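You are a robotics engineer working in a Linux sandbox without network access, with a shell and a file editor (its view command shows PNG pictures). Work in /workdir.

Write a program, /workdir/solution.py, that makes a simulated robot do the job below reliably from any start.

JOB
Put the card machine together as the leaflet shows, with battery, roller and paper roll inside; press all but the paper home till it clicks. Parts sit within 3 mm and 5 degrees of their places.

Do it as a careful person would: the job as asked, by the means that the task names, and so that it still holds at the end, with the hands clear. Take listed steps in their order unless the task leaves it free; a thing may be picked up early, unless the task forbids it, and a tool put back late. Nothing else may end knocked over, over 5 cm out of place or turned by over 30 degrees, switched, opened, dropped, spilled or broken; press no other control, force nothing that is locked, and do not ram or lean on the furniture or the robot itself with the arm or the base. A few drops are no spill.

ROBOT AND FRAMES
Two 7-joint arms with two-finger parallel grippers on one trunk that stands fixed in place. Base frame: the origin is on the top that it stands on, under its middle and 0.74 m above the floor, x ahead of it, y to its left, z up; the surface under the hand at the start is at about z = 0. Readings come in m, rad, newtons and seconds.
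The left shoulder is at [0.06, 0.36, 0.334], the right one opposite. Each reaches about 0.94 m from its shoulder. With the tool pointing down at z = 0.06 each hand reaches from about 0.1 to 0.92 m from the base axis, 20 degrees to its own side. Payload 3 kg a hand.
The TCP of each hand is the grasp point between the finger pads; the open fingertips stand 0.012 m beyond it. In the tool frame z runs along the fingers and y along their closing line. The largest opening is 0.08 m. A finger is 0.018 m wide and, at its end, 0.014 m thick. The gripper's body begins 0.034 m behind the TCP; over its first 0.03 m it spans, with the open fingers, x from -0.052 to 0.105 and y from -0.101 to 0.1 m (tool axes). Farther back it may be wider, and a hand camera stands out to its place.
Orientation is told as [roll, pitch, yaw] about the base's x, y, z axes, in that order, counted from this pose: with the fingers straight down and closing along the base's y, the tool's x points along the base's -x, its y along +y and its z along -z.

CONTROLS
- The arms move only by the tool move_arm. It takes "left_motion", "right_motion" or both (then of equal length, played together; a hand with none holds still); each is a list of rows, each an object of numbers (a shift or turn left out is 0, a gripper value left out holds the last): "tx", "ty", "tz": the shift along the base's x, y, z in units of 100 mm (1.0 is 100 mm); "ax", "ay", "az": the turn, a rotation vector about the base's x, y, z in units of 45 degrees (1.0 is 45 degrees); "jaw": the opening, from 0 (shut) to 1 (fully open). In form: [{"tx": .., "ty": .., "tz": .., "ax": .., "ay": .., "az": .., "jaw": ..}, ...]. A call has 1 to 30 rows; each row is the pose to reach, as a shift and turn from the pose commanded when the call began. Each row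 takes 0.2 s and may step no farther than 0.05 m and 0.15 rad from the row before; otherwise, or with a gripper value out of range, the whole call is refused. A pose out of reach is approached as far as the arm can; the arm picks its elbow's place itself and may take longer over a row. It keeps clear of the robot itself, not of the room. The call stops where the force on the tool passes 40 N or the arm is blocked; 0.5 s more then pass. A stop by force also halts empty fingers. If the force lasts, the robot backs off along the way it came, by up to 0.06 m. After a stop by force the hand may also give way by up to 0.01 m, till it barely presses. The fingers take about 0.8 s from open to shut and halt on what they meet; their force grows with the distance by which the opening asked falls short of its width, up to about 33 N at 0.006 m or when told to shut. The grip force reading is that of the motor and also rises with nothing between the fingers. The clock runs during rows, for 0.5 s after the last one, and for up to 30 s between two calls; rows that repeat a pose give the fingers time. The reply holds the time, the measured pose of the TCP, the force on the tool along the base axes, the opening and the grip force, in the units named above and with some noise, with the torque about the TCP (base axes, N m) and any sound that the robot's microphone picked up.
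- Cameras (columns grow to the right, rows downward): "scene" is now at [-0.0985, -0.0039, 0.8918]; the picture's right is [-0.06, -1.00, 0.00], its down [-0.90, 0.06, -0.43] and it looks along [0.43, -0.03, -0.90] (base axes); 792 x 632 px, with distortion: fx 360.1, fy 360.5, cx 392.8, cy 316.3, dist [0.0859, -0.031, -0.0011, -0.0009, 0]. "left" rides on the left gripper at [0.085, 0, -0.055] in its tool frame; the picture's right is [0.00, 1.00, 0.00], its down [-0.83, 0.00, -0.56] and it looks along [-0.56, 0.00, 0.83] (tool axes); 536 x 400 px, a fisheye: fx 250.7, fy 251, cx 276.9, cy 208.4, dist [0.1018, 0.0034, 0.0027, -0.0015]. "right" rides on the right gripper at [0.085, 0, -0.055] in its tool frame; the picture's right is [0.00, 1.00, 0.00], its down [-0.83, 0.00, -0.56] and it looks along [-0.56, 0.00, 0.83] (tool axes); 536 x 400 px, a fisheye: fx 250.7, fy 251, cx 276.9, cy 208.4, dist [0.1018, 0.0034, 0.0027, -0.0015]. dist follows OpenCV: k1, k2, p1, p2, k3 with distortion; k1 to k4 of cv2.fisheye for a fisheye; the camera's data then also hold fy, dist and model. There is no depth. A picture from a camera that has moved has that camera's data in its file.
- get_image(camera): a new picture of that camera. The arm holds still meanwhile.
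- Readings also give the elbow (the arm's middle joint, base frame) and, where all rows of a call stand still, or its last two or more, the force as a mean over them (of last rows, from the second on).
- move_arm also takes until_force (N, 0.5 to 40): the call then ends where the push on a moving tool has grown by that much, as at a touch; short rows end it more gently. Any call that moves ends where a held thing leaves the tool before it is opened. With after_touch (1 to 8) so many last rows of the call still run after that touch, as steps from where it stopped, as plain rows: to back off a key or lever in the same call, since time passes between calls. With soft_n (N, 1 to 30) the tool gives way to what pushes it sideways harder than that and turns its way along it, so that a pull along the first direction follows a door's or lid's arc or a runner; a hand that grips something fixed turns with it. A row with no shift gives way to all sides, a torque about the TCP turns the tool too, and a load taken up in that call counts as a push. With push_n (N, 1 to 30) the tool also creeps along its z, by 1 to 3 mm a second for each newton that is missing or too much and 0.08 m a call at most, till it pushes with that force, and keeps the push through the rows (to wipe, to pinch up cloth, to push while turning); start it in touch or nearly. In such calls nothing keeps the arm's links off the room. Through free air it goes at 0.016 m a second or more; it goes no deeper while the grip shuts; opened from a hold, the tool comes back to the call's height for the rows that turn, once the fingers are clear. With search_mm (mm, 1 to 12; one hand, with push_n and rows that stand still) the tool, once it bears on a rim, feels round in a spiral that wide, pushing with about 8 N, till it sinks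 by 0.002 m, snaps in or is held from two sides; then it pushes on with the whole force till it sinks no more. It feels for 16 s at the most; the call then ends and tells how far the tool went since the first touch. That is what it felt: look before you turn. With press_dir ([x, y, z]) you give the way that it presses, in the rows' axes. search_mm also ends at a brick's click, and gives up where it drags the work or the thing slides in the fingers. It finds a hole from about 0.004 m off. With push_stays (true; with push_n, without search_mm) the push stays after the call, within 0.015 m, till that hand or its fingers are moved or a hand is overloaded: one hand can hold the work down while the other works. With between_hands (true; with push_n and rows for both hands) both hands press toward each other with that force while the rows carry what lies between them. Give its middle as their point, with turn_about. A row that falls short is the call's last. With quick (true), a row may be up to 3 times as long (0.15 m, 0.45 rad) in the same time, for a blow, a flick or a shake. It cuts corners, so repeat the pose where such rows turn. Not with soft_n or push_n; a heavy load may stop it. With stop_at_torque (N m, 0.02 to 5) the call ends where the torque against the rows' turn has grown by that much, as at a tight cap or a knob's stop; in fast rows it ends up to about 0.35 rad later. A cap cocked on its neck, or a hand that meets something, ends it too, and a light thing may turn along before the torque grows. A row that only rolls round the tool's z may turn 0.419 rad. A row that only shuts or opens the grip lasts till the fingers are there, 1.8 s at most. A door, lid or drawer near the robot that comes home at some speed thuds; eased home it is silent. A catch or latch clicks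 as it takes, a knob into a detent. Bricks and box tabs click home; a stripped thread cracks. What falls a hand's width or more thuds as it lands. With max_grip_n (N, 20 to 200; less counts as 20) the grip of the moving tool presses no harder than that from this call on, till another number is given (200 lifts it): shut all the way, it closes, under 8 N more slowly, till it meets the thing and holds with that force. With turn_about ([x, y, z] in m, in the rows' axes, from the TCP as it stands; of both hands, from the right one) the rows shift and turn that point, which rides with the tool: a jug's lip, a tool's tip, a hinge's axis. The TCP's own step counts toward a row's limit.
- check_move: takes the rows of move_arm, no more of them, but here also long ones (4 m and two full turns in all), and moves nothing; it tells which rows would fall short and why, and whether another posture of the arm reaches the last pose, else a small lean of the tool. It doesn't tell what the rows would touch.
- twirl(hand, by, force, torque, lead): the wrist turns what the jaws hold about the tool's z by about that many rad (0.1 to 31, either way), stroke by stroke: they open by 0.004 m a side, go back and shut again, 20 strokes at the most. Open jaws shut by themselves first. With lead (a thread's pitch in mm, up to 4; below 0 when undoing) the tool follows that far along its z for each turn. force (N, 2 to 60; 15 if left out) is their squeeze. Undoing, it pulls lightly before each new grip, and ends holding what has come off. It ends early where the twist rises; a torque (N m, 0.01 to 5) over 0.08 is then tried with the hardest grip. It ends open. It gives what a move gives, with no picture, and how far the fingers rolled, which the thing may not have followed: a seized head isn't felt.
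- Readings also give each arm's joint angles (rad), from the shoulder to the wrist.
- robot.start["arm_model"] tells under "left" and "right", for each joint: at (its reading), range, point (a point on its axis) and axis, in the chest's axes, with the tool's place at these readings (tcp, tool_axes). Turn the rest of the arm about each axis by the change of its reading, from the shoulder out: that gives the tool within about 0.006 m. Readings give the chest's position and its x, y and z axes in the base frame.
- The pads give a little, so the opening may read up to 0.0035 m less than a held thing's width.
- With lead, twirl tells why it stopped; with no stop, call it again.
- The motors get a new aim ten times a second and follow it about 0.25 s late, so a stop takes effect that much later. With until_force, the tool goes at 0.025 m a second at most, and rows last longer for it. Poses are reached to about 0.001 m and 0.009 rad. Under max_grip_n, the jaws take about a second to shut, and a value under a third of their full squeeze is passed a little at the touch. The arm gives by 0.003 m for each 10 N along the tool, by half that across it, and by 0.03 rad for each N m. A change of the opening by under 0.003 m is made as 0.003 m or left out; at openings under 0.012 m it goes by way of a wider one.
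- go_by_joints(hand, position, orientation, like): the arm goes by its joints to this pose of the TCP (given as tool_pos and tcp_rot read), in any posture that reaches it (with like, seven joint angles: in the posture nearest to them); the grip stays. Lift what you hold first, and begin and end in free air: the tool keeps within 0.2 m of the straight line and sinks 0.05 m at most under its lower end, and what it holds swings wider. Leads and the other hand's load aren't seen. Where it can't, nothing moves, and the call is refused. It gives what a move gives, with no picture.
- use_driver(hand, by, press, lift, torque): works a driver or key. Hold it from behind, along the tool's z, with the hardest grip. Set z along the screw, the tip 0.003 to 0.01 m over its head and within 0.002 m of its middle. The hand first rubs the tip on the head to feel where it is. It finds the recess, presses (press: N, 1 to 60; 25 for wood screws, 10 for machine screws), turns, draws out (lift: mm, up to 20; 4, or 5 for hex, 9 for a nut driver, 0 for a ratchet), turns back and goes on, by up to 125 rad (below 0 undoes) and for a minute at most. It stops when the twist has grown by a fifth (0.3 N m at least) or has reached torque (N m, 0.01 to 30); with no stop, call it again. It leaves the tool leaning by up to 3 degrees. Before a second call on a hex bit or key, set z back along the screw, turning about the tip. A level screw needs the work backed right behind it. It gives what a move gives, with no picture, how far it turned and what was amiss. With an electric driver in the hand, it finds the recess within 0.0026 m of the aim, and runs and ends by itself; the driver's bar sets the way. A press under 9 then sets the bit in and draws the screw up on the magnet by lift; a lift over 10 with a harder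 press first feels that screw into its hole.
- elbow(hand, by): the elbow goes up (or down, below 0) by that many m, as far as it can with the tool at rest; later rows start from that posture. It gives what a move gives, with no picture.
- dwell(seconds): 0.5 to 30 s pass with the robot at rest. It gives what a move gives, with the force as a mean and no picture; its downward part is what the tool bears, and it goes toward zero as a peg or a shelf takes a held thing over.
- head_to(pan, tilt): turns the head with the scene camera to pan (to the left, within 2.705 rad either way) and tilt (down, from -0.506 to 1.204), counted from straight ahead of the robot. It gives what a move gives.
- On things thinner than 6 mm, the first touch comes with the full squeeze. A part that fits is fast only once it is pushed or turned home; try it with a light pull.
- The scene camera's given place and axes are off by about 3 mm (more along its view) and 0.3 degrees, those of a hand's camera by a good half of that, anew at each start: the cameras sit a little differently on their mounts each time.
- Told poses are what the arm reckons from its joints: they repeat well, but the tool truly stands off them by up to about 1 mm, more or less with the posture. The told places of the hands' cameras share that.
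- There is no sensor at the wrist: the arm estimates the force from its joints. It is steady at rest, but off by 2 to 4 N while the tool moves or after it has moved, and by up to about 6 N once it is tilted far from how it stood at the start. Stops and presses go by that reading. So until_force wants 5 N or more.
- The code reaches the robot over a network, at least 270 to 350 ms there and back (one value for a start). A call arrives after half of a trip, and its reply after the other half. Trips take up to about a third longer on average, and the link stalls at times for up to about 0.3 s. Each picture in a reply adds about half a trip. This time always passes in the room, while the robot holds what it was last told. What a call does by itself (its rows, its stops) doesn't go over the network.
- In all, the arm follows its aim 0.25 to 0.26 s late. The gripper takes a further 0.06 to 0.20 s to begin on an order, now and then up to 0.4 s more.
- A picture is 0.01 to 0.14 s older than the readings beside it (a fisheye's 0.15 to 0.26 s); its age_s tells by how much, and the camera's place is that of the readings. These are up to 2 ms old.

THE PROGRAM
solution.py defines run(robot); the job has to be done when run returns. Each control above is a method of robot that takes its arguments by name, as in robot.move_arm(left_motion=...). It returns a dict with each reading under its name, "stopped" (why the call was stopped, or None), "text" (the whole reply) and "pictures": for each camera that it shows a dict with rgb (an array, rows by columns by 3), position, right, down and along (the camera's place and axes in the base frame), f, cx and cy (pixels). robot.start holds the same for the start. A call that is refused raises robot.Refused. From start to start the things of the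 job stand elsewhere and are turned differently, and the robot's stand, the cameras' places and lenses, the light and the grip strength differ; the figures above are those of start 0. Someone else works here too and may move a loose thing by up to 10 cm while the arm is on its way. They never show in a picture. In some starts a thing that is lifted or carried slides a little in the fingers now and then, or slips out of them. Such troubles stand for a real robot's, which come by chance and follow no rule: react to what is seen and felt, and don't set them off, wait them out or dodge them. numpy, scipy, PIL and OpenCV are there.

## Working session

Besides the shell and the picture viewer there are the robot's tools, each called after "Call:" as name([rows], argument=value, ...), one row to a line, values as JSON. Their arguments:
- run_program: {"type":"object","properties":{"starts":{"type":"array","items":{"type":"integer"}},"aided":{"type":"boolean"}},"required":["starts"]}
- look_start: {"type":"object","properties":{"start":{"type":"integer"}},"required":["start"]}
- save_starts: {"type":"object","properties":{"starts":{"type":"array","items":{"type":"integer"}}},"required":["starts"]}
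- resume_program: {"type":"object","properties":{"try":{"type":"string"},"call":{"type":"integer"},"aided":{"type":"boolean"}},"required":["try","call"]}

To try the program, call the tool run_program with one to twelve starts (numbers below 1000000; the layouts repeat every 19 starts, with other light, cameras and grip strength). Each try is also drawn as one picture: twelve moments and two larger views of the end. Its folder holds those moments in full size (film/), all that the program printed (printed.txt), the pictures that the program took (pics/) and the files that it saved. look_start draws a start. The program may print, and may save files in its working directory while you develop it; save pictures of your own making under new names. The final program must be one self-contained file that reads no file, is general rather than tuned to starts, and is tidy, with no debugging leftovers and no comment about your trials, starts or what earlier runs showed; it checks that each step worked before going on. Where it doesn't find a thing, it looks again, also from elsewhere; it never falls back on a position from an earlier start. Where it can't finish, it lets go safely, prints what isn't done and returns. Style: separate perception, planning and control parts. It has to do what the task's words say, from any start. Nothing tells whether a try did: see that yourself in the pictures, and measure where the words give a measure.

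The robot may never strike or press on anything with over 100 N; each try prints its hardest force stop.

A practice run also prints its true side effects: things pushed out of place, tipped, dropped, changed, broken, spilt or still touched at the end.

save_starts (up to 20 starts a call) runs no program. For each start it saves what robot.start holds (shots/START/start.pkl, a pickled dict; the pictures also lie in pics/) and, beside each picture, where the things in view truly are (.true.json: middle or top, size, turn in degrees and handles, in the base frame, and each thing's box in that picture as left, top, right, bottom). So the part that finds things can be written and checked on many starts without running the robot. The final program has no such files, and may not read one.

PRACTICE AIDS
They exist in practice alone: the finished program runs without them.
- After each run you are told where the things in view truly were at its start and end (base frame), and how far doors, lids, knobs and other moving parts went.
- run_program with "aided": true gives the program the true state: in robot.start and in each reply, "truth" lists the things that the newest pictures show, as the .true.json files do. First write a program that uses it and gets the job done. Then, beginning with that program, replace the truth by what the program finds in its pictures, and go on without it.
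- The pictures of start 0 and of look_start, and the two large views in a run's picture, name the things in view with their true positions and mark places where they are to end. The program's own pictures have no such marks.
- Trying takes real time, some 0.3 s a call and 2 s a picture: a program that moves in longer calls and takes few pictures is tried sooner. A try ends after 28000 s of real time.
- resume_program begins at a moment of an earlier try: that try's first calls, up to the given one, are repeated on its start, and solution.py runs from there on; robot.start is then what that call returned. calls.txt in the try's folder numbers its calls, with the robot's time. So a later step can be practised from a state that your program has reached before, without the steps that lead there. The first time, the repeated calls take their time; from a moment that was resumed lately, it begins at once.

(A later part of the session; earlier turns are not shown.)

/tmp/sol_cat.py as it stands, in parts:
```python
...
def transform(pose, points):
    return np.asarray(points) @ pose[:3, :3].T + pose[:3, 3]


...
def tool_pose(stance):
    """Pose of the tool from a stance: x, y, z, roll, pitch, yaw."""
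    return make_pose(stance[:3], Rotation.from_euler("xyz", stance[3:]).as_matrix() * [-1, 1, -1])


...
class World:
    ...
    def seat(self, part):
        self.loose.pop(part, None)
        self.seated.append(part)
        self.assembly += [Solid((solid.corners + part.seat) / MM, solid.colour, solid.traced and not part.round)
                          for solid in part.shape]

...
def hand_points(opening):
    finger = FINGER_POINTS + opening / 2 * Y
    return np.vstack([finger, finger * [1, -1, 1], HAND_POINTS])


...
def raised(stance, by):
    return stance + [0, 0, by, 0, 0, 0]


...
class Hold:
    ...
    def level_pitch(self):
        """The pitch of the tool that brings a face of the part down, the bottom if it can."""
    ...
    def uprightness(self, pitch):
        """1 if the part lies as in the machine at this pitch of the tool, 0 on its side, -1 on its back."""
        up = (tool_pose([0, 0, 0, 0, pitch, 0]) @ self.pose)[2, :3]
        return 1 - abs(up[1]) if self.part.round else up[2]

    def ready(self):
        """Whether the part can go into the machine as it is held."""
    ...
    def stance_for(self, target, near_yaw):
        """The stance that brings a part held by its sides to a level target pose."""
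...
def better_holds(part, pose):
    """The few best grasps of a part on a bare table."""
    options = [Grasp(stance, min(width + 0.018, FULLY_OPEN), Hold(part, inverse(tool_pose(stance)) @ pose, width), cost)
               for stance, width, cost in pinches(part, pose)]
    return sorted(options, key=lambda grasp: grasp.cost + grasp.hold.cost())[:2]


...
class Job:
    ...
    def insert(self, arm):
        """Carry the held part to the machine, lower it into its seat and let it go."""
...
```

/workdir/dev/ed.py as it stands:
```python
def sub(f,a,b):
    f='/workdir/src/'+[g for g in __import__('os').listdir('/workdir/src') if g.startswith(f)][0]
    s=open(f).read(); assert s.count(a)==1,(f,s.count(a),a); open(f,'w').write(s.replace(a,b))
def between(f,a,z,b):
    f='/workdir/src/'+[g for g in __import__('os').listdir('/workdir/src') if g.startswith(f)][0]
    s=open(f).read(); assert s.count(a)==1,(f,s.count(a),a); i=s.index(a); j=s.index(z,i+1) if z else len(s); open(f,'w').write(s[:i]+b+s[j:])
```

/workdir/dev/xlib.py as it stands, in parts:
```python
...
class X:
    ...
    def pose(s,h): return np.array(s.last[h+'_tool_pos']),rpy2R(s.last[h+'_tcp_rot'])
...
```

```bash
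cd /workdir/dev && cat > /tmp/e11.py <<'EOF'
import sys; sys.path.insert(0,'/workdir/dev')
from ed import *
between('d','    def cost(self):','    def stance_for(','''    def laying(self):
        """The stance over the origin that lays the part on the table, and how far the hand keeps it from there."""
        level = np.array([0, 0, 0, 0, self.level_pitch(), 0])
        under_part = -transform(tool_pose(level) @ self.pose, self.part.corners)[:, 2].min()
        under_hand = 0.001 - transform(tool_pose(level), hand_points(self.width))[:, 2].min()
        return raised(level, max(under_part, under_hand)), max(under_hand - under_part, 0)

    def cost(self):
        """How much trouble this hold promises.  The camera had better be over the machine than beyond its end."""
        if self.ready():
            return 1.2 * (not self.part.round and self.pose[0, 0] * self.part.seat[0] > 0)
        return 4 + 20 * (1 - self.uprightness(self.level_pitch())) + 300 * self.laying()[1]

''')
between('d','    level = np.array([0, 0, 0, 0, hold.level_pitch(), 0])','    places = ','''    level, fall = hold.laying()
    sequels = better_holds(hold.part, tool_pose(raised(level, -fall)) @ hold.pose)
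''')
EOF
python /tmp/e11.py; export OMP_NUM_THREADS=1 OPENBLAS_NUM_THREADS=1; pkill -f t_tumble; pkill -f t_plan; (timeout 570 python t_plan.py > /tmp/p.txt 2>&1 &); timeout 560 python t_flip.py 0 3 5 7 8 11 12 14 > /tmp/b.txt 2>&1; cat /tmp/b.txt; cat /tmp/p.txt | sed 's/  */ /g' | grep -B1 ' c[0-9]' | cut -c1-150
```

```text
0 keypad  l28/s0.0>(0.34,0.20,4s) l17/s0.0>(0.34,0.16,1s)drop23 l1/s0.2 20s
0 screen  r29/s0.0>(0.42,0.16,4s) l25/s0.0>(0.42,0.16,1s) l9/s0.0>(0.46,0.20,1s) l1/s0.0 25s
0 roller  l12/s0.4>(0.38,0.12,0s)drop1 l2/s0.0 3s
3 paper rol  r11/s0.0>(0.38,0.08,1s) l1/s0.0 7s
3 privacy s  r29/s0.0>(0.26,0.12,4s) r8/s0.1>(0.22,0.12,1s) r1/s0.0 34s
5 keypad  l29/s0.0>(0.34,0.20,4s) l17/s0.0>(0.38,0.20,1s)drop23 r1/s0.0 20s
5 paper rol  l10/s0.1>(0.38,-0.08,1s)drop3 r1/s0.0 6s
5 printer c  r28/s0.0>(0.38,-0.36,5s) r11/s0.0>(0.42,-0.28,1s)drop2 r1/s0.0 18s
5 privacy s  r29/s0.0>(0.34,-0.20,6s) r13/s0.0>(0.34,-0.20,2s)drop10 r1/s0.2 50s
7 battery  l35/s0.0>(0.38,0.36,2s)drop11 l19/s0.0>(0.42,0.32,1s)drop31 l1/s0.0 13s
7 paper rol  l18/s0.0>(0.38,0.20,1s)drop30 l1/s0.0 6s
8 roller  r19/s0.0>(0.34,0.28,3s)drop20 r2/s0.0 6s
8 paper rol  l10/s0.0>(0.18,-0.12,1s) l1/s0.0 7s
11 battery  l39/s0.0>(0.34,0.24,2s)drop6 l19/s0.0>(0.38,0.24,1s)drop31 l2/s0.0 13s
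11 paper rol  l10/s0.0>(0.34,0.16,3s) r1/s0.0 9s
11 privacy s  r29/s0.0>(0.38,-0.16,6s) r11/s0.0>(0.38,-0.24,3s)drop4 r1/s0.1 52s
12 keypad  r30/s0.0>(0.34,0.20,4s) r25/s0.0>(0.22,0.12,2s) r9/s0.2>(0.30,0.24,1s) r1/s0.0 31s
12 screen  l30/s0.0>(0.38,0.16,4s) l17/s0.0>(0.38,0.16,1s)drop23 l1/s0.0 20s
12 paper rol  NONE 2s
12 privacy s  r29/s0.0>(0.26,0.16,4s) r10/s0.0>(0.22,0.16,2s) r1/s0.0 57s
14 screen  l29/s0.0>(0.38,0.04,3s) l10/s0.3>(0.34,0.04,1s)drop3 l1/s0.0 15s
14 paper rol  l29/s0.0>(0.26,-0.00,0s) l9/s0.0>(0.30,0.08,1s) l1/s0.0 8s
14 printer c  r28/s0.0>(0.38,0.04,2s) l8/s0.0>(0.46,0.04,1s) l1/s0.0 19s
14 privacy s  l29/s0.0>(0.42,-0.36,6s) r26/s0.0>(0.42,-0.36,2s) r8/s0.0>(0.42,-0.40,2s) r1/s0.0 55s
2
 keypad left c3.2 [0.293 0.437 0.019 0. 0. 2.269] open0.078 w0.060 readyTrue room9.0 strain0.99 routeNone 31s
--
7
 roller right c9.5 [0.262 0.134 0.018 0. 0. 1.641] open0.027 w0.009 readyFalse room9.2 strain0.00 route3 39s
8
 paper roll left c9.0 [ 0.104 -0.059 0.015 0. -0.264 -3.63 ] open0.040 w0.030 readyFalse room5.0 strain0.00 route3 41s
--
11
 battery left c10.9 [ 0.106 -0.03 0.017 0. -0.528 -3.683] open0.060 w0.050 readyFalse room4.8 strain0.00 route3
 roller right c12.3 [0.135 0.026 0.014 0. 0. 3.264] open0.019 w0.009 readyFalse room4.5 strain0.00 route3 30s
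```

```bash
cd /workdir && cat build.sh && wc -l src/*.py && ls runs | tail -20
```

```text
#!/bin/sh
cd /workdir
if [ "$1" = final ]; then cat src/[a-e]_*.py > solution.py; elif [ "$1" = drill ]; then cat src/[a-e]_*.py src/y_drill.py src/z_dev.py > solution.py; else cat src/[a-e]_*.py src/z_dev.py > solution.py; fi
python -c "import solution" && wc -l solution.py; rm -rf __pycache__
  274 src/a_shapes.py
  368 src/b_view.py
  282 src/c_find.py
  313 src/d_plan.py
  461 src/e_job.py
   23 src/y_drill.py
   60 src/z_dev.py
 1781 total
012_start25
012_start26
012_start27
012_start28
012_start31
012_start35
012_start36
012_start4
013_start38
013_start39
013_start40
013_start41
013_start42
013_start43
013_start44
013_start45
013_start47
013_start48
013_start49
013_start51
```

```bash
cd /workdir && cat src/d_plan.py
```

```text
# ============================================================================
# Planning
# ============================================================================

FULLY_OPEN = 0.08
ROOMY = 0.012           # clearance beyond which more is worth nothing
HOVER = 0.075           # how far from a grasp the hand stops to look
PITCHES = 0.132 * np.arange(-6, 7)      # of the tool, to the part
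SLIDES = 0.15 * np.arange(-4, 5)        # off its middle, in lengths
QUARTER_TURNS = Rotation.create_group("O").as_matrix().round()


def surface(xs, ys, zs, spacing):
    """Points on the faces of a box that is given in millimetres."""
    axes = [np.linspace(low, high, int(np.ceil((high - low) / spacing)) + 1) for low, high in (xs, ys, zs)]
    points = np.stack(np.meshgrid(*axes), axis=-1).reshape(-1, 3)
    return points[((points == points.min(axis=0)) | (points == points.max(axis=0))).any(axis=1)] * MM


FINGER_POINTS = np.vstack([surface((-9, 9), (0, 14.5), (-7, 12.2), 5), surface((-10, 10), (8, 21), (-21, -11), 7),
                           surface((-10, 10), (10, 27), (-34, -20), 7)])
HAND_POINTS = np.vstack([
    surface((-20, 20), (-102, 102), (-104, -34), 12), surface((-30, 30), (-60, 60), (-104, -34), 12),     # palm
    surface((-52, 75), (-18, 18), (-60, -40), 12), surface((-54, 112), (-20, 20), (-95, -48), 12),        # camera
    surface((-25, 25), (-88, 88), (-155, -110), 15),                                                      # wrist
    *(post(0, 0, 50, (z, z - 15), WHITE).corners for z in range(-105, -260, -30))])
PAD_POINTS = np.array([(x, 0, z) for x in np.arange(-8.5, 9) for z in np.arange(-6.5, 12)]) * MM    # one to the mm2


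def outside(part):
    return surface(*np.outer(part.size / MM, [-0.5, 0.5]), 8)


def hand_points(opening):
    finger = FINGER_POINTS + opening / 2 * Y
    return np.vstack([finger, finger * [1, -1, 1], HAND_POINTS])


class Obstacles:
    """Everything but the table that the hand has to stay clear of."""

    def __init__(self, scene):
        self.things = []
        for shape, pose in scene + [([solid], np.eye(4)) for solid in MAST + ARM_ROOM]:
            corners = transform(pose, np.vstack([solid.corners for solid in shape]))
            self.things.append((shape, inverse(pose), corners.min(axis=0) - ROOMY, corners.max(axis=0) + ROOMY))

    def clearance(self, points, stances):
        """The least distance of some points of the tool at any of these stances."""
        return self.distance(np.vstack([transform(tool_pose(stance), points) for stance in stances]))

    def distance(self, points):
        """The least distance of some points from the obstacles, at most ROOMY."""
        lowest, highest, least = points.min(axis=0), points.max(axis=0), ROOMY
        for shape, into, low, high in self.things:
            if (highest > low).all() and (lowest < high).all():
                near = transform(into, points[((points > low) & (points < high)).all(axis=1)])
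                least = min(solid.gap(near).min(initial=least) for solid in shape)
        return least


def raised(stance, by):
    return stance + [0, 0, by, 0, 0, 0]


def backed_off(stance, by):
    return stance - [*(by * tool_pose(stance)[:3, 2]), 0, 0, 0]


class Reach:
    """Where one arm can hold its tool with the elbow up, and the ways between such stances."""

    def __init__(self, model, chest):
        shoulder, elbow, wrist = np.array(model["point"])[[1, 3, 5]]
        hand, axis = model["tcp"] - wrist, model["axis"][6]
        self.shoulder = shoulder + chest
        self.upper_arm, self.forearm = np.linalg.norm([elbow - shoulder, wrist - elbow], axis=1)
        self.crook = np.arccos(abs(unit(wrist - elbow) @ model["axis"][4]))
        self.hand_length, self.hand_offset = abs(hand @ axis), np.linalg.norm(np.cross(hand, axis))
        self.wrist_sense = np.sign(axis[2])
        self.wrist_range = np.sort(self.wrist_sense * np.array(model["range"][6]))
        self.outward = np.sign(shoulder[1])
        self.aloft = np.array([*shoulder[:2] + (0.36, 0.1 * self.outward), 0.42, 0, 0, 0])
        self.parked = np.array([*shoulder[:2] + (0.24, 0.31 * self.outward), 0.36, 0, 0, 0.9 * self.outward])

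    def polar(self, point):
        x, y = point[:2] - self.shoulder[:2]
        return np.array([np.hypot(x, y), np.arctan2(y, x)])

    def strain(self, stance):
        """0 for an easy stance, 1 where the elbow, the wrist's bend or its twist is at its end."""
        ahead = tool_pose(stance)[:3, 2]
        heel = stance[:3] - self.hand_length * ahead - self.shoulder
        wrist = heel - self.hand_offset * unit(heel - (heel @ ahead) * ahead)
        span, away = np.linalg.norm(wrist), unit(wrist * [1, 1, 0])
        cosine = (span ** 2 + self.forearm ** 2 - self.upper_arm ** 2) / (2 * span * self.forearm)
        slant = np.arccos(-wrist[2] / span) - np.arccos(min(cosine, 1)) - self.crook        # of the forearm
        bend, sideways = slant - np.arctan2(ahead @ away, -ahead[2]), np.arcsin(ahead @ np.cross(Z, away))
        twist, (low, high) = stance[5] - np.arctan2(away[1], away[0]), self.wrist_range
        return max((0.28 - span) / 0.09, (span - 0.64) / 0.075, (low + 0.4 - twist) / 0.3, (twist - high + 0.4) / 0.3,
                   np.clip(1 - bend / 0.35, 0, 1) * np.hypot(min(bend, 0), sideways) / 0.55)

    def windings(self, stance):
        """The same tool pose with each yaw that the wrist allows."""
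        options = (stance + [0, 0, 0, 0, 0, turn] for turn in (0, -2 * np.pi, 2 * np.pi))
        return [option for option in options if self.strain(option) < 1]

    def between(self, start, goal, shift, turn):
        """Steps up to the goal: straight over a short way, else swinging round the shoulder."""
        shares = np.linspace(0, 1, 201)[:, None]
        path = start + shares * (goal - start)
        if np.linalg.norm((goal - start)[:2]) > 0.1:
            radius, azimuth = (self.polar(start) + shares * (self.polar(goal) - self.polar(start))).T
            path[:, :2] = self.shoulder[:2] + (radius * [np.cos(azimuth), np.sin(azimuth)]).T
        speed = np.linalg.norm(np.diff(path[:, :3], axis=0), axis=1).max() * 200
        count = int(max(speed / shift, np.abs(goal - start)[3:].sum() / turn)) + 1
        return list(np.transpose([np.interp(np.arange(1, count + 1) / count, shares[:, 0], row) for row in path.T]))

    def along(self, start, route, shift, turn):
        legs = [(a, b) for a, b in zip([start] + route, route) if (a != b).any()]
        return [step for a, b in legs for step in self.between(a, b, shift, turn)] or [start]

    def routes(self, start, goal):
        """Ways to the goal, the plainest and lowest first."""
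        low = min(start[2], goal[2])
        for height in (low, low + 0.025, low + 0.05, low + 0.08, max(low, 0.22), 0.36):
            up, over = (backed_off(stance, max(height - stance[2], 0)) for stance in (start, goal))
            hub = [0.3, 0.04 * self.outward, height, 0, 0]
            yield [up, over, goal]
            yield [up, np.array(hub + [(start[5] + goal[5]) / 2]), over, goal]
            yield [up, np.array(hub + [start[5]]), np.array(hub + [goal[5]]), over, goal]

    def clear_routes(self, start, goal, obstacles, points):
        """The ways that keep these points of the tool clear, the tight ones last."""
        at_ends, tight = obstacles.clearance(points, [start, goal]) - 0.001, []
        for route in self.routes(start, goal):
            steps = self.along(start, route, 0.015, 0.12)
            if max(map(self.strain, steps)) < max(1.1, self.strain(start) + 0.1):
                room = min(obstacles.clearance(points, [step]) for step in steps)
                if room >= min(at_ends, 0.8 * ROOMY):
                    yield route
                elif room >= min(at_ends, 0.002):
                    tight.append(route)
        yield from tight


@dataclass
class Hold:
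    """How a part sits in a hand."""
    part: Part
    pose: np.ndarray        # in the tool frame
    width: float

    def points(self):
        return np.vstack([hand_points(self.width), transform(self.pose, outside(self.part))])

    def level_pitch(self):
        """The pitch of the tool that brings a face of the part down, the bottom if it can."""
        across = self.pose[:3, np.abs(self.pose[1, :3]).argmin()]
        if self.part.round:
            if abs(self.pose[1, 1]) > 0.7:
                return 0.0
            across = self.pose[:3, 1]
        pitches = wrap(np.arange(4) * np.pi / 2 - np.arctan2(across[0], across[2]))
        return max(pitches[np.abs(pitches) < 0.85], key=self.uprightness)

    def uprightness(self, pitch):
        """1 if the part lies as in the machine at this pitch of the tool, 0 on its side, -1 on its back."""
        up = (tool_pose([0, 0, 0, 0, pitch, 0]) @ self.pose)[2, :3]
        return 1 - abs(up[1]) if self.part.round else up[2]

    def ready(self):
        """Whether the part can go into the machine as it is held."""
        part, pitch = self.part, self.level_pitch()
        tool = tool_pose([0, 0, 0, 0, pitch, 0])
        middle = transform(tool, self.pose[:3, 3])
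        fingertips = part.seat[2] + part.let_go + transform(tool, FINGER_POINTS)[:, 2].min() - middle[2]
        by_its_sides = abs(self.pose[1, 1]) > 0.95 and np.isclose(self.width, part.size[1])
        return (by_its_sides and abs(pitch) < 0.3 and self.uprightness(pitch) > 0.9
                and abs(middle[0]) < 0.27 * part.size[0] and fingertips > part.floor)

    def laying(self):
        """The stance over the origin that lays the part on the table, and how far the hand keeps it from there."""
        level = np.array([0, 0, 0, 0, self.level_pitch(), 0])
        under_part = -transform(tool_pose(level) @ self.pose, self.part.corners)[:, 2].min()
        under_hand = 0.001 - transform(tool_pose(level), hand_points(self.width))[:, 2].min()
        return raised(level, max(under_part, under_hand)), max(under_hand - under_part, 0)

    def cost(self):
        """How much trouble this hold promises.  The camera had better be over the machine than beyond its end."""
        if self.ready():
            return 1.2 * (not self.part.round and self.pose[0, 0] * self.part.seat[0] > 0)
        return 4 + 20 * (1 - self.uprightness(self.level_pitch())) + 300 * self.laying()[1]

    def stance_for(self, target, near_yaw):
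        """The stance that brings a part held by its sides to a level target pose."""
        if self.part.round:
            yaw = heading(target) + np.pi * np.round((near_yaw - heading(target)) / np.pi)
            angles = [0, 0, yaw + np.arctan(self.pose[0, 1] / -self.pose[1, 1])]
        else:
            angles = [0, *stance_of(target @ inverse(self.pose), near_yaw)[4:]]
        return np.array([*target[:3, 3] - transform(tool_pose([0, 0, 0, *angles]), self.pose[:3, 3]), *angles])


@dataclass
class Grasp:
    stance: np.ndarray
    opening: float
    hold: Hold
    cost: float

    @property
    def hover(self):
        return backed_off(self.stance, HOVER)

    def cost_for(self, reach, start, seat, tried):
        """The cost for an arm that comes from a stance, goes on to a seat and has tried other stances before."""
        way, strain = self.hover - start, max(map(reach.strain, (self.stance, self.hover)))
        effort = 2 * strain + 8 * strain ** 2 + 2 * np.linalg.norm(way[:3]) + 0.2 * abs(way[5])
        cramp = 15 * max(0, 0.44 - reach.polar(seat)[0])        # a folded arm feels forces badly
        sameness = sum(2 * np.exp(-np.sum(((self.stance - other) / np.repeat([0.02, 0.4], 3)) ** 2)) for other in tried)
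        return self.cost + effort + cramp + sameness


def pinches(part, pose):
    """Ways to close the fingers on a part: stance, width, and how far each is from the ideal."""
    pose = rolled_upright(part, pose)
    for (handle, axes), turn in itertools.product(part.handles, QUARTER_TURNS):
        frame = pose @ make_pose(turn=turn)
        if frame[2, 2] < 0.6 or "xyz"[np.abs(turn[:, 1]).argmax()] not in axes:
            continue
        high, (length, width, _) = (handle.corners @ turn).max(axis=0), np.ptp(handle.corners @ turn, axis=0)
        as_seated = handle.corners is part.corners and turn[2, 2] == 1
        ideal = part.pinch @ turn if as_seated else high - (length / 2, width / 2, 0.004)
        for pitch, slide in itertools.product(PITCHES, SLIDES):
            tool = frame @ tool_pose([*ideal + slide * max(length, 0.015) * X, 0, pitch, 0])
            least = max(0.0013 - transform(tool, hand_points(width + 0.01))[:, 2].min(), 0)
            for rise in least + mm(0, 4.5, 9):
                bite = (handle.gap(transform(inverse(pose) @ shifted(tool, rise * Z), PAD_POINTS)) < 0).sum()
                lean = np.arccos(min(-tool[2, 2], 1))
                if bite > 20 and lean < 0.9:
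                    yield raised(stance_of(tool, 0), rise), width, 4 * lean + 3 * abs(slide) + 200 * rise + 80 / bite


def grasps(part, pose, obstacles):
    """The grasps that have room, the best first.  The part itself is among the obstacles."""
    found = []
    for stance, width, cost in sorted(pinches(part, pose), key=lambda pinch: pinch[2]):
        for play in (0.009, 0.005, 0.003):
            opening = min(width + 2 * play, FULLY_OPEN)
            way_in = [backed_off(stance, by) for by in (0, 0.02, 0.045, HOVER)]
            room = obstacles.clearance(hand_points(opening), way_in)
            if room > play - 0.002 or room < -0.007:
                break
        if room > 0.0007:
            hold = Hold(part, inverse(tool_pose(stance)) @ pose, width)
            found.append(Grasp(stance, opening, hold, cost + 0.004 / room + hold.cost()))
    return sorted(found, key=lambda grasp: grasp.cost)


def better_holds(part, pose):
    """The few best grasps of a part on a bare table."""
    options = [Grasp(stance, min(width + 0.018, FULLY_OPEN), Hold(part, inverse(tool_pose(stance)) @ pose, width), cost)
               for stance, width, cost in pinches(part, pose)]
    return sorted(options, key=lambda grasp: grasp.cost + grasp.hold.cost())[:2]


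def set_downs(hold, reach, start, obstacles):
    """Stances that lay the held part on the table, first those after which the hand can take a better hold."""
    def is_easy(points, stance):
        way = [stance, raised(stance, 0.03), backed_off(stance, HOVER)]
        return max(map(reach.strain, way)) < 0.4 and obstacles.clearance(points, way) >= ROOMY

    def placed(stance, x, y, yaw):
        return np.array([*transform(make_pose((x, y, 0), yaw * Z), stance[:3]), *stance[3:] + yaw * Z])

    level, fall = hold.laying()
    sequels = better_holds(hold.part, tool_pose(raised(level, -fall)) @ hold.pose)
    places = itertools.product(np.arange(0.18, 0.52, 0.04), np.arange(-0.4, 0.42, 0.04), np.arange(-4.5, 4.6, 0.5))
    cramped = []
    for place in sorted(places, key=lambda place: np.linalg.norm((place - start[[0, 1, 5]]) * (1, 1, 0.08))):
        if is_easy(hold.points(), placed(level, *place)):
            if any(is_easy(hand_points(grasp.opening), stance)
                   for grasp in sequels for stance in reach.windings(placed(grasp.stance, *place))):
                yield placed(level, *place)
            else:
                cramped.append(placed(level, *place))
    yield from cramped


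def touches(part, pose, obstacles):
    """Whether a part that seems to lie at this pose is in touch with anything but the table."""
    return obstacles.distance(transform(pose, outside(part))) < 0.001


def side_steps(stance, obstacles):
    """Clear stances a little aside, for a second look."""
    for step in mm((-60, 0, 0), (0, 55, 0), (0, -55, 0), (50, 0, -20)):
        aside = np.array([*transform(tool_pose(stance), step), *stance[3:]])
        aside[2] = max(aside[2], stance[2])
        if obstacles.clearance(hand_points(FULLY_OPEN), [aside]) >= ROOMY:
            yield aside


def vantages(place, reach, start, obstacles):
    """Stances from which a hand's camera sees a place well, the handiest first."""
    stances = [np.array([place[0] - back * np.cos(yaw), place[1] - back * np.sin(yaw), 0.15, 0, 0, yaw])
               for yaw in np.radians(np.arange(-270, 271, 30)) for back in (-0.02, 0.04)]
    stances.sort(key=lambda stance: 4 * reach.strain(stance) + abs(stance[5] - start[5]))
    return (stance for stance in stances
            if reach.strain(stance) < 0.9 and obstacles.clearance(HAND_POINTS, [stance]) >= ROOMY)
```

```bash
cd /workdir && cat src/e_job.py
```

```text
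# ============================================================================
# Control
# ============================================================================

TRAVEL, CARRY, CREEP = 0.04, 0.028, 0.004        # length of a row
MOST_ROWS = 30                                   # of a call
TURN = 0.13                                      # turn of a row
TOUCHES = (9, 13, 20, 25, 25)                    # newtons that count as a touch, tried in turn
PRESSES = (14, 22, 30)                           # newtons to press a part home, tried in turn
ELBOW_UP = [-0.6, -0.5, -0.3, 2.5, -0.15, 1.15, 0.1]        # the joints of a parked arm


class Setback(Exception):
    """A step did not work out: the hands have to come clear and look again."""


class Arm:
    """One arm with its gripper and camera."""

    def __init__(self, robot, side, on_slip):
        self.robot, self.side, self.on_slip = robot, side, on_slip
        self.model = robot.start["arm_model"][side]
        self.reach = Reach(self.model, robot.start["chest position"])
        self.correction = np.eye(4)         # of its camera's told pose
        self.hold = None
        self.clicked = False
        self.tried = []                     # stances in which it has gone for the present part
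        self.note(robot.start)

    def note(self, reply):
        position, angles, self.joints, self.gap = (
            reply[f"{self.side}_{name}"] for name in ("tool_pos", "tcp_rot", "joint angles", "finger_gap"))
        wound = self.reach.polar(position)[1] + self.reach.wrist_sense * self.joints[6]
        self.stance = stance_of(tool_pose([*position, *angles]), wound)
        self.clicked |= any(sound in str(reply.get("heard")) for sound in ("snap", "click"))

    @property
    def tool(self):
        return tool_pose(self.stance)

    def is_at(self, stance, shift=0.003, turn=0.03):
        error = np.abs(self.stance - stance)
        return np.linalg.norm(error[:3]) < shift and error[3:].max() < turn

    def points(self):
        return self.hold.points() if self.hold else hand_points(FULLY_OPEN)

    def limbs(self):
        return limbs(self.model, self.joints, self.robot.start["chest position"]), np.eye(4)

    def view(self):
        picture = self.robot.get_image(camera=self.side)["pictures"][self.side]
        return View(picture, self.correction, gripper(self.tool, self.gap))

    def motion(self, origin, steps, opening=None):
        """The rows that lead from a stance through others."""
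        rows, turn = [], np.zeros(3)
        for step in steps:
            short = Rotation.from_matrix(tool_pose(step)[:3, :3] @ tool_pose(origin)[:3, :3].T).as_rotvec()
            long = short - 2 * np.pi * unit(short)
            turn = short if np.linalg.norm(short - turn) <= np.linalg.norm(long - turn) else long
            values = [*(step - origin)[:3] / 0.1, *turn / (np.pi / 4)]
            values += [] if opening is None else [min(opening / FULLY_OPEN, 1)]
            rows.append(dict(zip(("tx", "ty", "tz", "ax", "ay", "az", "jaw"), map(float, values))))
        return {f"{self.side}_motion": rows}

    def can_follow(self, route):
        steps = self.reach.along(self.stance, route, 0.08, 0.4)
        if len(steps) > MOST_ROWS:
            steps = self.reach.along(self.stance, route, 0.16, 0.8)
        try:
            return "fall short" not in self.robot.check_move(**self.motion(self.stance, steps))["text"]
        except self.robot.Refused:
            return False

    def send(self, origin, steps, opening=None, **options):
        """One call of the robot.  Gives whether it was stopped."""
        try:
            reply = self.robot.move_arm(**self.motion(origin, steps, opening), **options)
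        except self.robot.Refused as refusal:
            raise Setback(f"a move was refused ({refusal})") from refusal
        self.note(reply)
        if self.hold and (self.gap < self.hold.width - 0.005 or "left the" in str(reply["stopped"])):
            self.on_slip(self.hold.part, self.tool @ self.hold.pose)
            self.hold = None
            raise Setback("it slipped out of the fingers")
        return bool(reply["stopped"])

    def follow(self, route, pace, opening=None, **options):
        """Go through some stances and settle.  Gives whether something stopped the hand."""
        origin, steps = self.stance, self.reach.along(self.stance, route, pace, TURN)
        while steps:
            batch, steps = steps[:22], steps[22:]
            if self.send(origin, batch if steps else batch + 2 * batch[-1:], opening, **options):
                return True
            origin = batch[-1]
        return False

    def move(self, *route, opening=None):
        """Go through free air."""
        for stances in (route, route[-1:]):
            if self.follow([*stances], CARRY if self.hold else TRAVEL, opening):
                raise Setback("the arm was stopped on its way")
            if self.is_at(route[-1]):
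                return
            if not self.is_at(route[-1], 0.03, 0.3):
                break
        raise Setback("the arm fell short")

    def feel(self, *route):
        """Creep on till a touch.  The force reading is rough, so a touch on the way counts only if it recurs."""
        for force in TOUCHES:
            before = self.stance
            if not self.follow([*route], CREEP, until_force=force) or self.is_at(route[-1]):
                return
            if force > TOUCHES[0] and self.is_at(before, 0.002):
                return
            route = route[-1:]

    def press_home(self):
        """Press harder and harder till a click."""
        for force in PRESSES:
            if not self.clicked:
                self.send(self.stance, 6 * [self.stance], push_n=force)

    def fold(self):
        """Go from high up to the parking place by the joints, which also undoes a strained posture."""
        position, angles = self.reach.parked.reshape(2, 3).tolist()
        try:
            self.note(self.robot.go_by_joints(hand=self.side, position=position, orientation=angles, like=ELBOW_UP))
        except self.robot.Refused:
            self.move(self.reach.parked)

    def set_opening(self, opening):
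        self.hold = None
        self.send(self.stance, [self.stance], opening)


# ============================================================================
# The job
# ============================================================================

TRIES = 12      # for each part


class Job:
    def __init__(self, robot):
        self.robot = robot
        self.world = World()
        self.arms = [Arm(robot, side, self.world.drop) for side in ("left", "right")]
        self.head_error = np.eye(4)         # takes what the scene camera shows to where it is
        self.last_choice = None             # of arm and stance to grip the present part

    # Looking ------------------------------------------------------------

    def survey(self, picture=None):
        """Look over the bench with the scene camera."""
        picture = picture or self.robot.get_image(camera="scene")["pictures"]["scene"]
        camera = told_pose(picture)
        view = View(picture, inverse(camera) @ self.head_error @ camera, [arm.limbs() for arm in self.arms])
        find_leaflet(view, self.world)
        if self.world.machine is None:
            find_fixtures(view, self.world)
        find_parts(view, self.world)

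    def find_machine(self):
        pan, tilt = self.robot.start["head pan, tilt"]
        self.survey(self.robot.start["pictures"]["scene"])
        self.come_clear()
        for turn in (0, 0.4, -0.4):
            if self.world.machine is None:
                self.robot.head_to(pan=pan + turn, tilt=tilt)
                self.survey()
        return self.world.machine is not None

    def calibrate(self, arm):
        """Look at the machine from two sides, to place it and the hand's camera exactly."""
        world, cameras, sightings = self.world, [], []
        for yaw in (0, -np.pi * arm.reach.outward):
            self.travel(arm, [np.array([*world.machine[:2, 3], 0.115, 0, 0, yaw])])
            view = arm.view()
            match = best_of(fit([view], MACHINE, shifted(world.machine, x * X), [], FIRST_SIGHT, (14, 8, 4, 2, 2))
                            for x in (0, -0.01, 0.01))
            if match.merit < BORNE_OUT:
                raise Setback("the machine was not recognised from close by")
            cameras.append(view.pose)
            sightings.append(fit([view], MACHINE, match.pose, [], FIRST_SIGHT, (2, 2)).pose)
        machine, arm.correction = calibrate(cameras, sightings)
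        error = make_pose(machine[:3, 3] - world.machine[:3, 3])
        self.head_error = error @ self.head_error
        world.shift(error)
        world.machine = machine

    def overlook(self, place):
        """Bring a hand to where its camera sees a place.  Gives its arm."""
        arm = min(self.arms, key=lambda arm: abs(arm.reach.polar(place)[0] - 0.5))
        self.come_clear(but=arm)
        self.travel(arm, vantages(place, arm.reach, arm.stance, Obstacles(self.world.scene())))
        return arm

    def search(self, part):
        """Look for a part with the hands' cameras: by the mast, by the machine, then all over the bench."""
        places = [(0.12, 0), self.world.machine[:2, 3]]
        for place in [*places, *itertools.product((0.3, 0.46, 0.15), (-0.18, 0.18, 0, -0.4, 0.4))]:
            with suppress(Setback):
                if part in find_parts(self.overlook(place).view(), self.world, [part]):
                    return
        raise Setback("it is nowhere to be seen")

    def inspect(self, arm, part):
        """Measure a loose part from above; from two places, if it may not be lying flat on the table."""
        world, view = self.world, arm.view()
        found = part in find_parts(view, world, [part])
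        pose, scene = world.loose[part], world.scene(part)
        merit = fit([view], part.shape, pose, scene, ON_TABLE, (2,)).merit if found else 0
        if merit > PLAIN and part not in world.fallen and not touches(part, pose, Obstacles(scene)):
            return
        obstacles = Obstacles(world.scene())
        self.travel(arm, itertools.chain(side_steps(arm.stance, obstacles),
                                         vantages(pose[:2, 3], arm.reach, arm.stance, obstacles)))
        match = fit_tumbled([view, arm.view()], part, world)
        if match.merit > BORNE_OUT:
            world.loose[part] = match.pose
        elif merit < BORNE_OUT:
            del world.loose[part]
            raise Setback("it is not where it was")

    def look_at_hold(self, arm):
        """Measure how the part sits in the fingers.  Gives the view and how well it showed that."""
        view = arm.view()
        match = fit_held(view, arm.hold.part, arm.tool @ arm.hold.pose, self.world.seated_parts())
        if match.merit > BORNE_OUT:
            arm.hold.pose = inverse(arm.tool) @ match.pose
        return view, match.merit

    def seat_in(self, view, part, pose):
        """The part's seat as this view shows it, with the part itself at a pose."""
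        world = self.world
        others = [(other.shape, place) for other, place in world.loose.items() if other is not part]
        match = fit([view], world.assembly, world.machine, [(part.shape, pose)] + others, IN_NEST)
        return (match.pose if match.merit > BORNE_OUT else world.machine) @ make_pose(part.seat)

    def look_at_seat(self, arm, part):
        """The seat and the pose of a part that was let go in it, or None if it is not there."""
        view = arm.view()
        seat = self.seat_in(view, part, self.world.seat_pose(part))
        match = fit_seated(view, part, seat, self.world)
        return (seat, match.pose) if match.merit > BORNE_OUT / 2 else None

    # Moving -------------------------------------------------------------

    def way_to(self, arm, goal, then=()):
        """A clear route to a stance that the arm can follow, and go on from; or None."""
        obstacles = Obstacles(self.world.scene(arm.hold and arm.hold.part))
        routes = itertools.islice(arm.reach.clear_routes(arm.stance, goal, obstacles, arm.points()), 3)
        return next((route for route in routes if arm.can_follow([*route, *then])), None)

    def travel(self, arm, goals):
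        """Go to the first of these stances that can be reached."""
        for goal in itertools.islice(goals, 8):
            route = self.way_to(arm, goal)
            if route:
                return arm.move(*route, opening=None if arm.hold else FULLY_OPEN)
        raise Setback("there is no clear way")

    def park(self, arm):
        """Lay down whatever a hand holds and take it out of the way."""
        for attempt in range(5):
            if arm.is_at(arm.reach.parked, 0.02, 0.1):
                return
            way_out = backed_off(arm.stance, np.clip(0.09 - arm.stance[2], 0.01, HOVER))
            if attempt:
                way_out[:3] += [*0.03 * unit(self.world.machine[:2, 3] - arm.stance[:2]), 0.04]
            with suppress(Setback):
                arm.move(way_out)
            with suppress(Setback):
                if arm.hold:
                    self.set_down(arm, anywhere=attempt > 1)
                if attempt < 3 or arm.stance[2] < 0.18:
                    self.travel(arm, [arm.reach.aloft])
                arm.fold()

    def come_clear(self, but=None):
        for arm in self.arms:
            if arm is not but:
                self.park(arm)

    # Handling -----------------------------------------------------------

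    def choose_grasp(self, part):
        """The best arm and grasp for a part, and the route to where it looks before gripping; or None."""
        options = [(arm, replace(grasp, stance=stance))
                   for grasp in grasps(part, self.world.loose[part], Obstacles(self.world.scene()))
                   for arm in self.arms for stance in arm.reach.windings(grasp.stance)]
        seat = self.world.seat_pose(part)[:3, 3]
        for _ in range(min(len(options), 25)):
            costs = [grasp.cost_for(arm.reach, arm.stance, seat, arm.tried) for arm, grasp in options]
            arm, grasp = options.pop(np.argmin(costs))
            self.come_clear(but=arm)
            route = self.way_to(arm, grasp.hover, [grasp.stance, grasp.hover])
            if route:
                self.last_choice = arm, grasp.stance
                return arm, grasp, route
            arm.tried.append(grasp.stance)
        return None

    def approach(self, part):
        """Measure a part and bring a hand over it.  Gives the arm and its grasp; no grasp if it lies in its seat."""
        if part not in self.world.loose:
            self.search(part)
        for looks in itertools.count():
            arm, grasp, route = self.choose_grasp(part) or (None, None, None)
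            if grasp is None and looks:
                raise Setback("no hand can get at it")
            if grasp is None:
                arm = self.overlook(self.world.loose[part][:2, 3])
            elif looks > 1 or (looks and arm.is_at(grasp.hover, 0.09, 0.6)):
                arm.move(*route, opening=grasp.opening)
                return arm, grasp
            else:
                arm.move(*route, opening=FULLY_OPEN)
            self.inspect(arm, part)
            if self.world.nearly_home(part):
                return arm, None

    def pick_up(self, arm, grasp):
        arm.feel(grasp.stance)
        if not arm.is_at(grasp.stance):
            raise Setback("the fingers met something on their way down")
        arm.set_opening(0)
        if not -0.004 < arm.gap - grasp.hold.width < 0.002:
            arm.set_opening(grasp.opening)
            raise Setback("the fingers did not close on it squarely")
        arm.hold = grasp.hold
        arm.move(backed_off(arm.stance, 0.045))
        if self.look_at_hold(arm)[1] < BORNE_OUT and arm.hold.ready():
            raise Setback("it does not sit in the fingers as it should")

    def let_go(self, arm, rise):
        arm.set_opening(arm.gap + 0.008)
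        arm.move(backed_off(arm.stance, rise))

    def set_down(self, arm, anywhere=False):
        """Lay the held part on a free spot, or at a pinch right below the hand."""
        hold, above = arm.hold, 0.03
        if anywhere:
            arm.feel(raised(arm.stance, 0.014 - arm.stance[2]))
        else:
            spots = set_downs(hold, arm.reach, arm.stance, Obstacles(self.world.scene(hold.part)))
            self.travel(arm, (raised(stance, above) for stance in spots))
            arm.feel(raised(arm.stance, -above))
        self.world.loose[hold.part] = arm.tool @ hold.pose
        self.let_go(arm, HOVER)

    def line_up(self, arm, aside):
        """Bring the held part to just above its seat.  Gives the seat as seen from there."""
        hold, part, sightings = arm.hold, arm.hold.part, []
        for look in range(5):
            view, _ = self.look_at_hold(arm)
            if not hold.ready():
                raise Setback("it has slid too far in the fingers")
            sightings.append(self.seat_in(view, part, arm.tool @ hold.pose))
            seat = shifted(mean_pose(sightings), aside)
            goal = hold.stance_for(shifted(seat, (part.entry + 0.003) * Z), arm.stance[5])
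            error = np.abs(goal - arm.stance)
            if look and np.hypot(*error[:2]) < 0.0003 + 0.0002 * look and error[4] < 0.03 and error[5] < 0.012:
                return seat
            arm.feel(raised(goal, 0.006), goal)     # always arriving from above keeps the joints' friction alike
        raise Setback("it could not be lined up with its seat")

    def insert(self, arm):
        """Carry the held part to the machine, lower it into its seat and let it go."""
        hold, part = arm.hold, arm.hold.part
        over = self.world.seat_pose(part, max(part.entry + 0.014, 0.028))
        goals = [stance for yaw in (0, np.pi) for stance in arm.reach.windings(hold.stance_for(over, yaw))]
        self.travel(arm, sorted(goals, key=lambda goal: abs(goal[5] - arm.stance[5])))
        self.world.loose[part] = self.world.seat_pose(part)
        for aside in mm((0, 0, 0), (-1, 0, 0), (1, 0, 0)):
            seat = self.line_up(arm, aside)
            bottom = hold.stance_for(shifted(seat, part.let_go * Z), arm.stance[5])
            arm.feel(bottom)
            if arm.stance[2] - bottom[2] < 0.003:
                if part.let_go or not part.clicks:
                    return self.let_go(arm, 0.06)
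                arm.press_home()
            if arm.clicked:
                return self.let_go(arm, 0.06)
            arm.move(raised(arm.stance, part.entry + 0.01))
        raise Setback("it would not go home")

    def finish(self, arm, part):
        """See that a part lies in its seat, and press it home with the fingertips if it has not clicked."""
        seen = self.look_at_seat(arm, part)
        if seen and part.clicks and not arm.clicked and is_near(part, *seen, 0.005, 0.12):
            top = np.array([*seen[1][:2, 3], seen[0][2, 3] + part.size[2] / 2 + 0.012, *arm.stance[3:]])
            arm.set_opening(0)
            arm.feel(raised(top, 0.025), top)
            arm.press_home()
            arm.move(raised(arm.stance, 0.06))
            arm.set_opening(FULLY_OPEN)
            seen = self.look_at_seat(arm, part)
        if part.clicks and not arm.clicked:
            raise Setback("it has not clicked")
        if not arm.clicked and not (seen and is_near(part, *seen, 0.003, np.radians(5))):
            raise Setback("it does not lie in its place")
        self.world.seat(part)

    def try_to_install(self, part):
        """Put a part into its place, or at least lay it down so that the next try can."""
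        self.survey()
        arm, grasp = self.approach(part)
        arm.clicked = False
        if grasp is None:
            over = [np.array([*self.world.seat_pose(part, HOVER)[:3, 3], 0, 0, yaw]) for yaw in (0, np.pi)]
            self.travel(arm, [winding for stance in over for winding in arm.reach.windings(stance)])
        else:
            self.pick_up(arm, grasp)
            if not arm.hold.ready():
                return self.set_down(arm)
            self.insert(arm)
        self.finish(arm, part)

    def install(self, part):
        """Get one part into its place.  Gives whether that worked."""
        for arm in self.arms:
            arm.tried = []
        for _ in range(TRIES):
            self.last_choice = None
            try:
                self.try_to_install(part)
            except Setback as setback:
                print(f"The {part.name}: {setback}.")
            self.come_clear()
            if part in self.world.seated:
                return True
            if self.last_choice:
                arm, stance = self.last_choice
                arm.tried.append(stance)
        return False

    def assemble(self):
        if not self.find_machine():
            print("The machine's body is nowhere to be seen.")
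            return
        for arm in self.arms:
            try:
                self.calibrate(arm)
            except Setback as setback:
                print(f"The {arm.side} camera stays as it is told: {setback}.")
            self.come_clear()
        for part in PARTS:
            if not self.install(part):
                return
            print(f"The {part.name} is in.")


def run(robot):
    job = Job(robot)
    job.assemble()
    missing = [part.name for part in PARTS if part not in job.world.seated]
    print(f"Not done: {', '.join(missing)}." if missing else "The card machine is together.")
```

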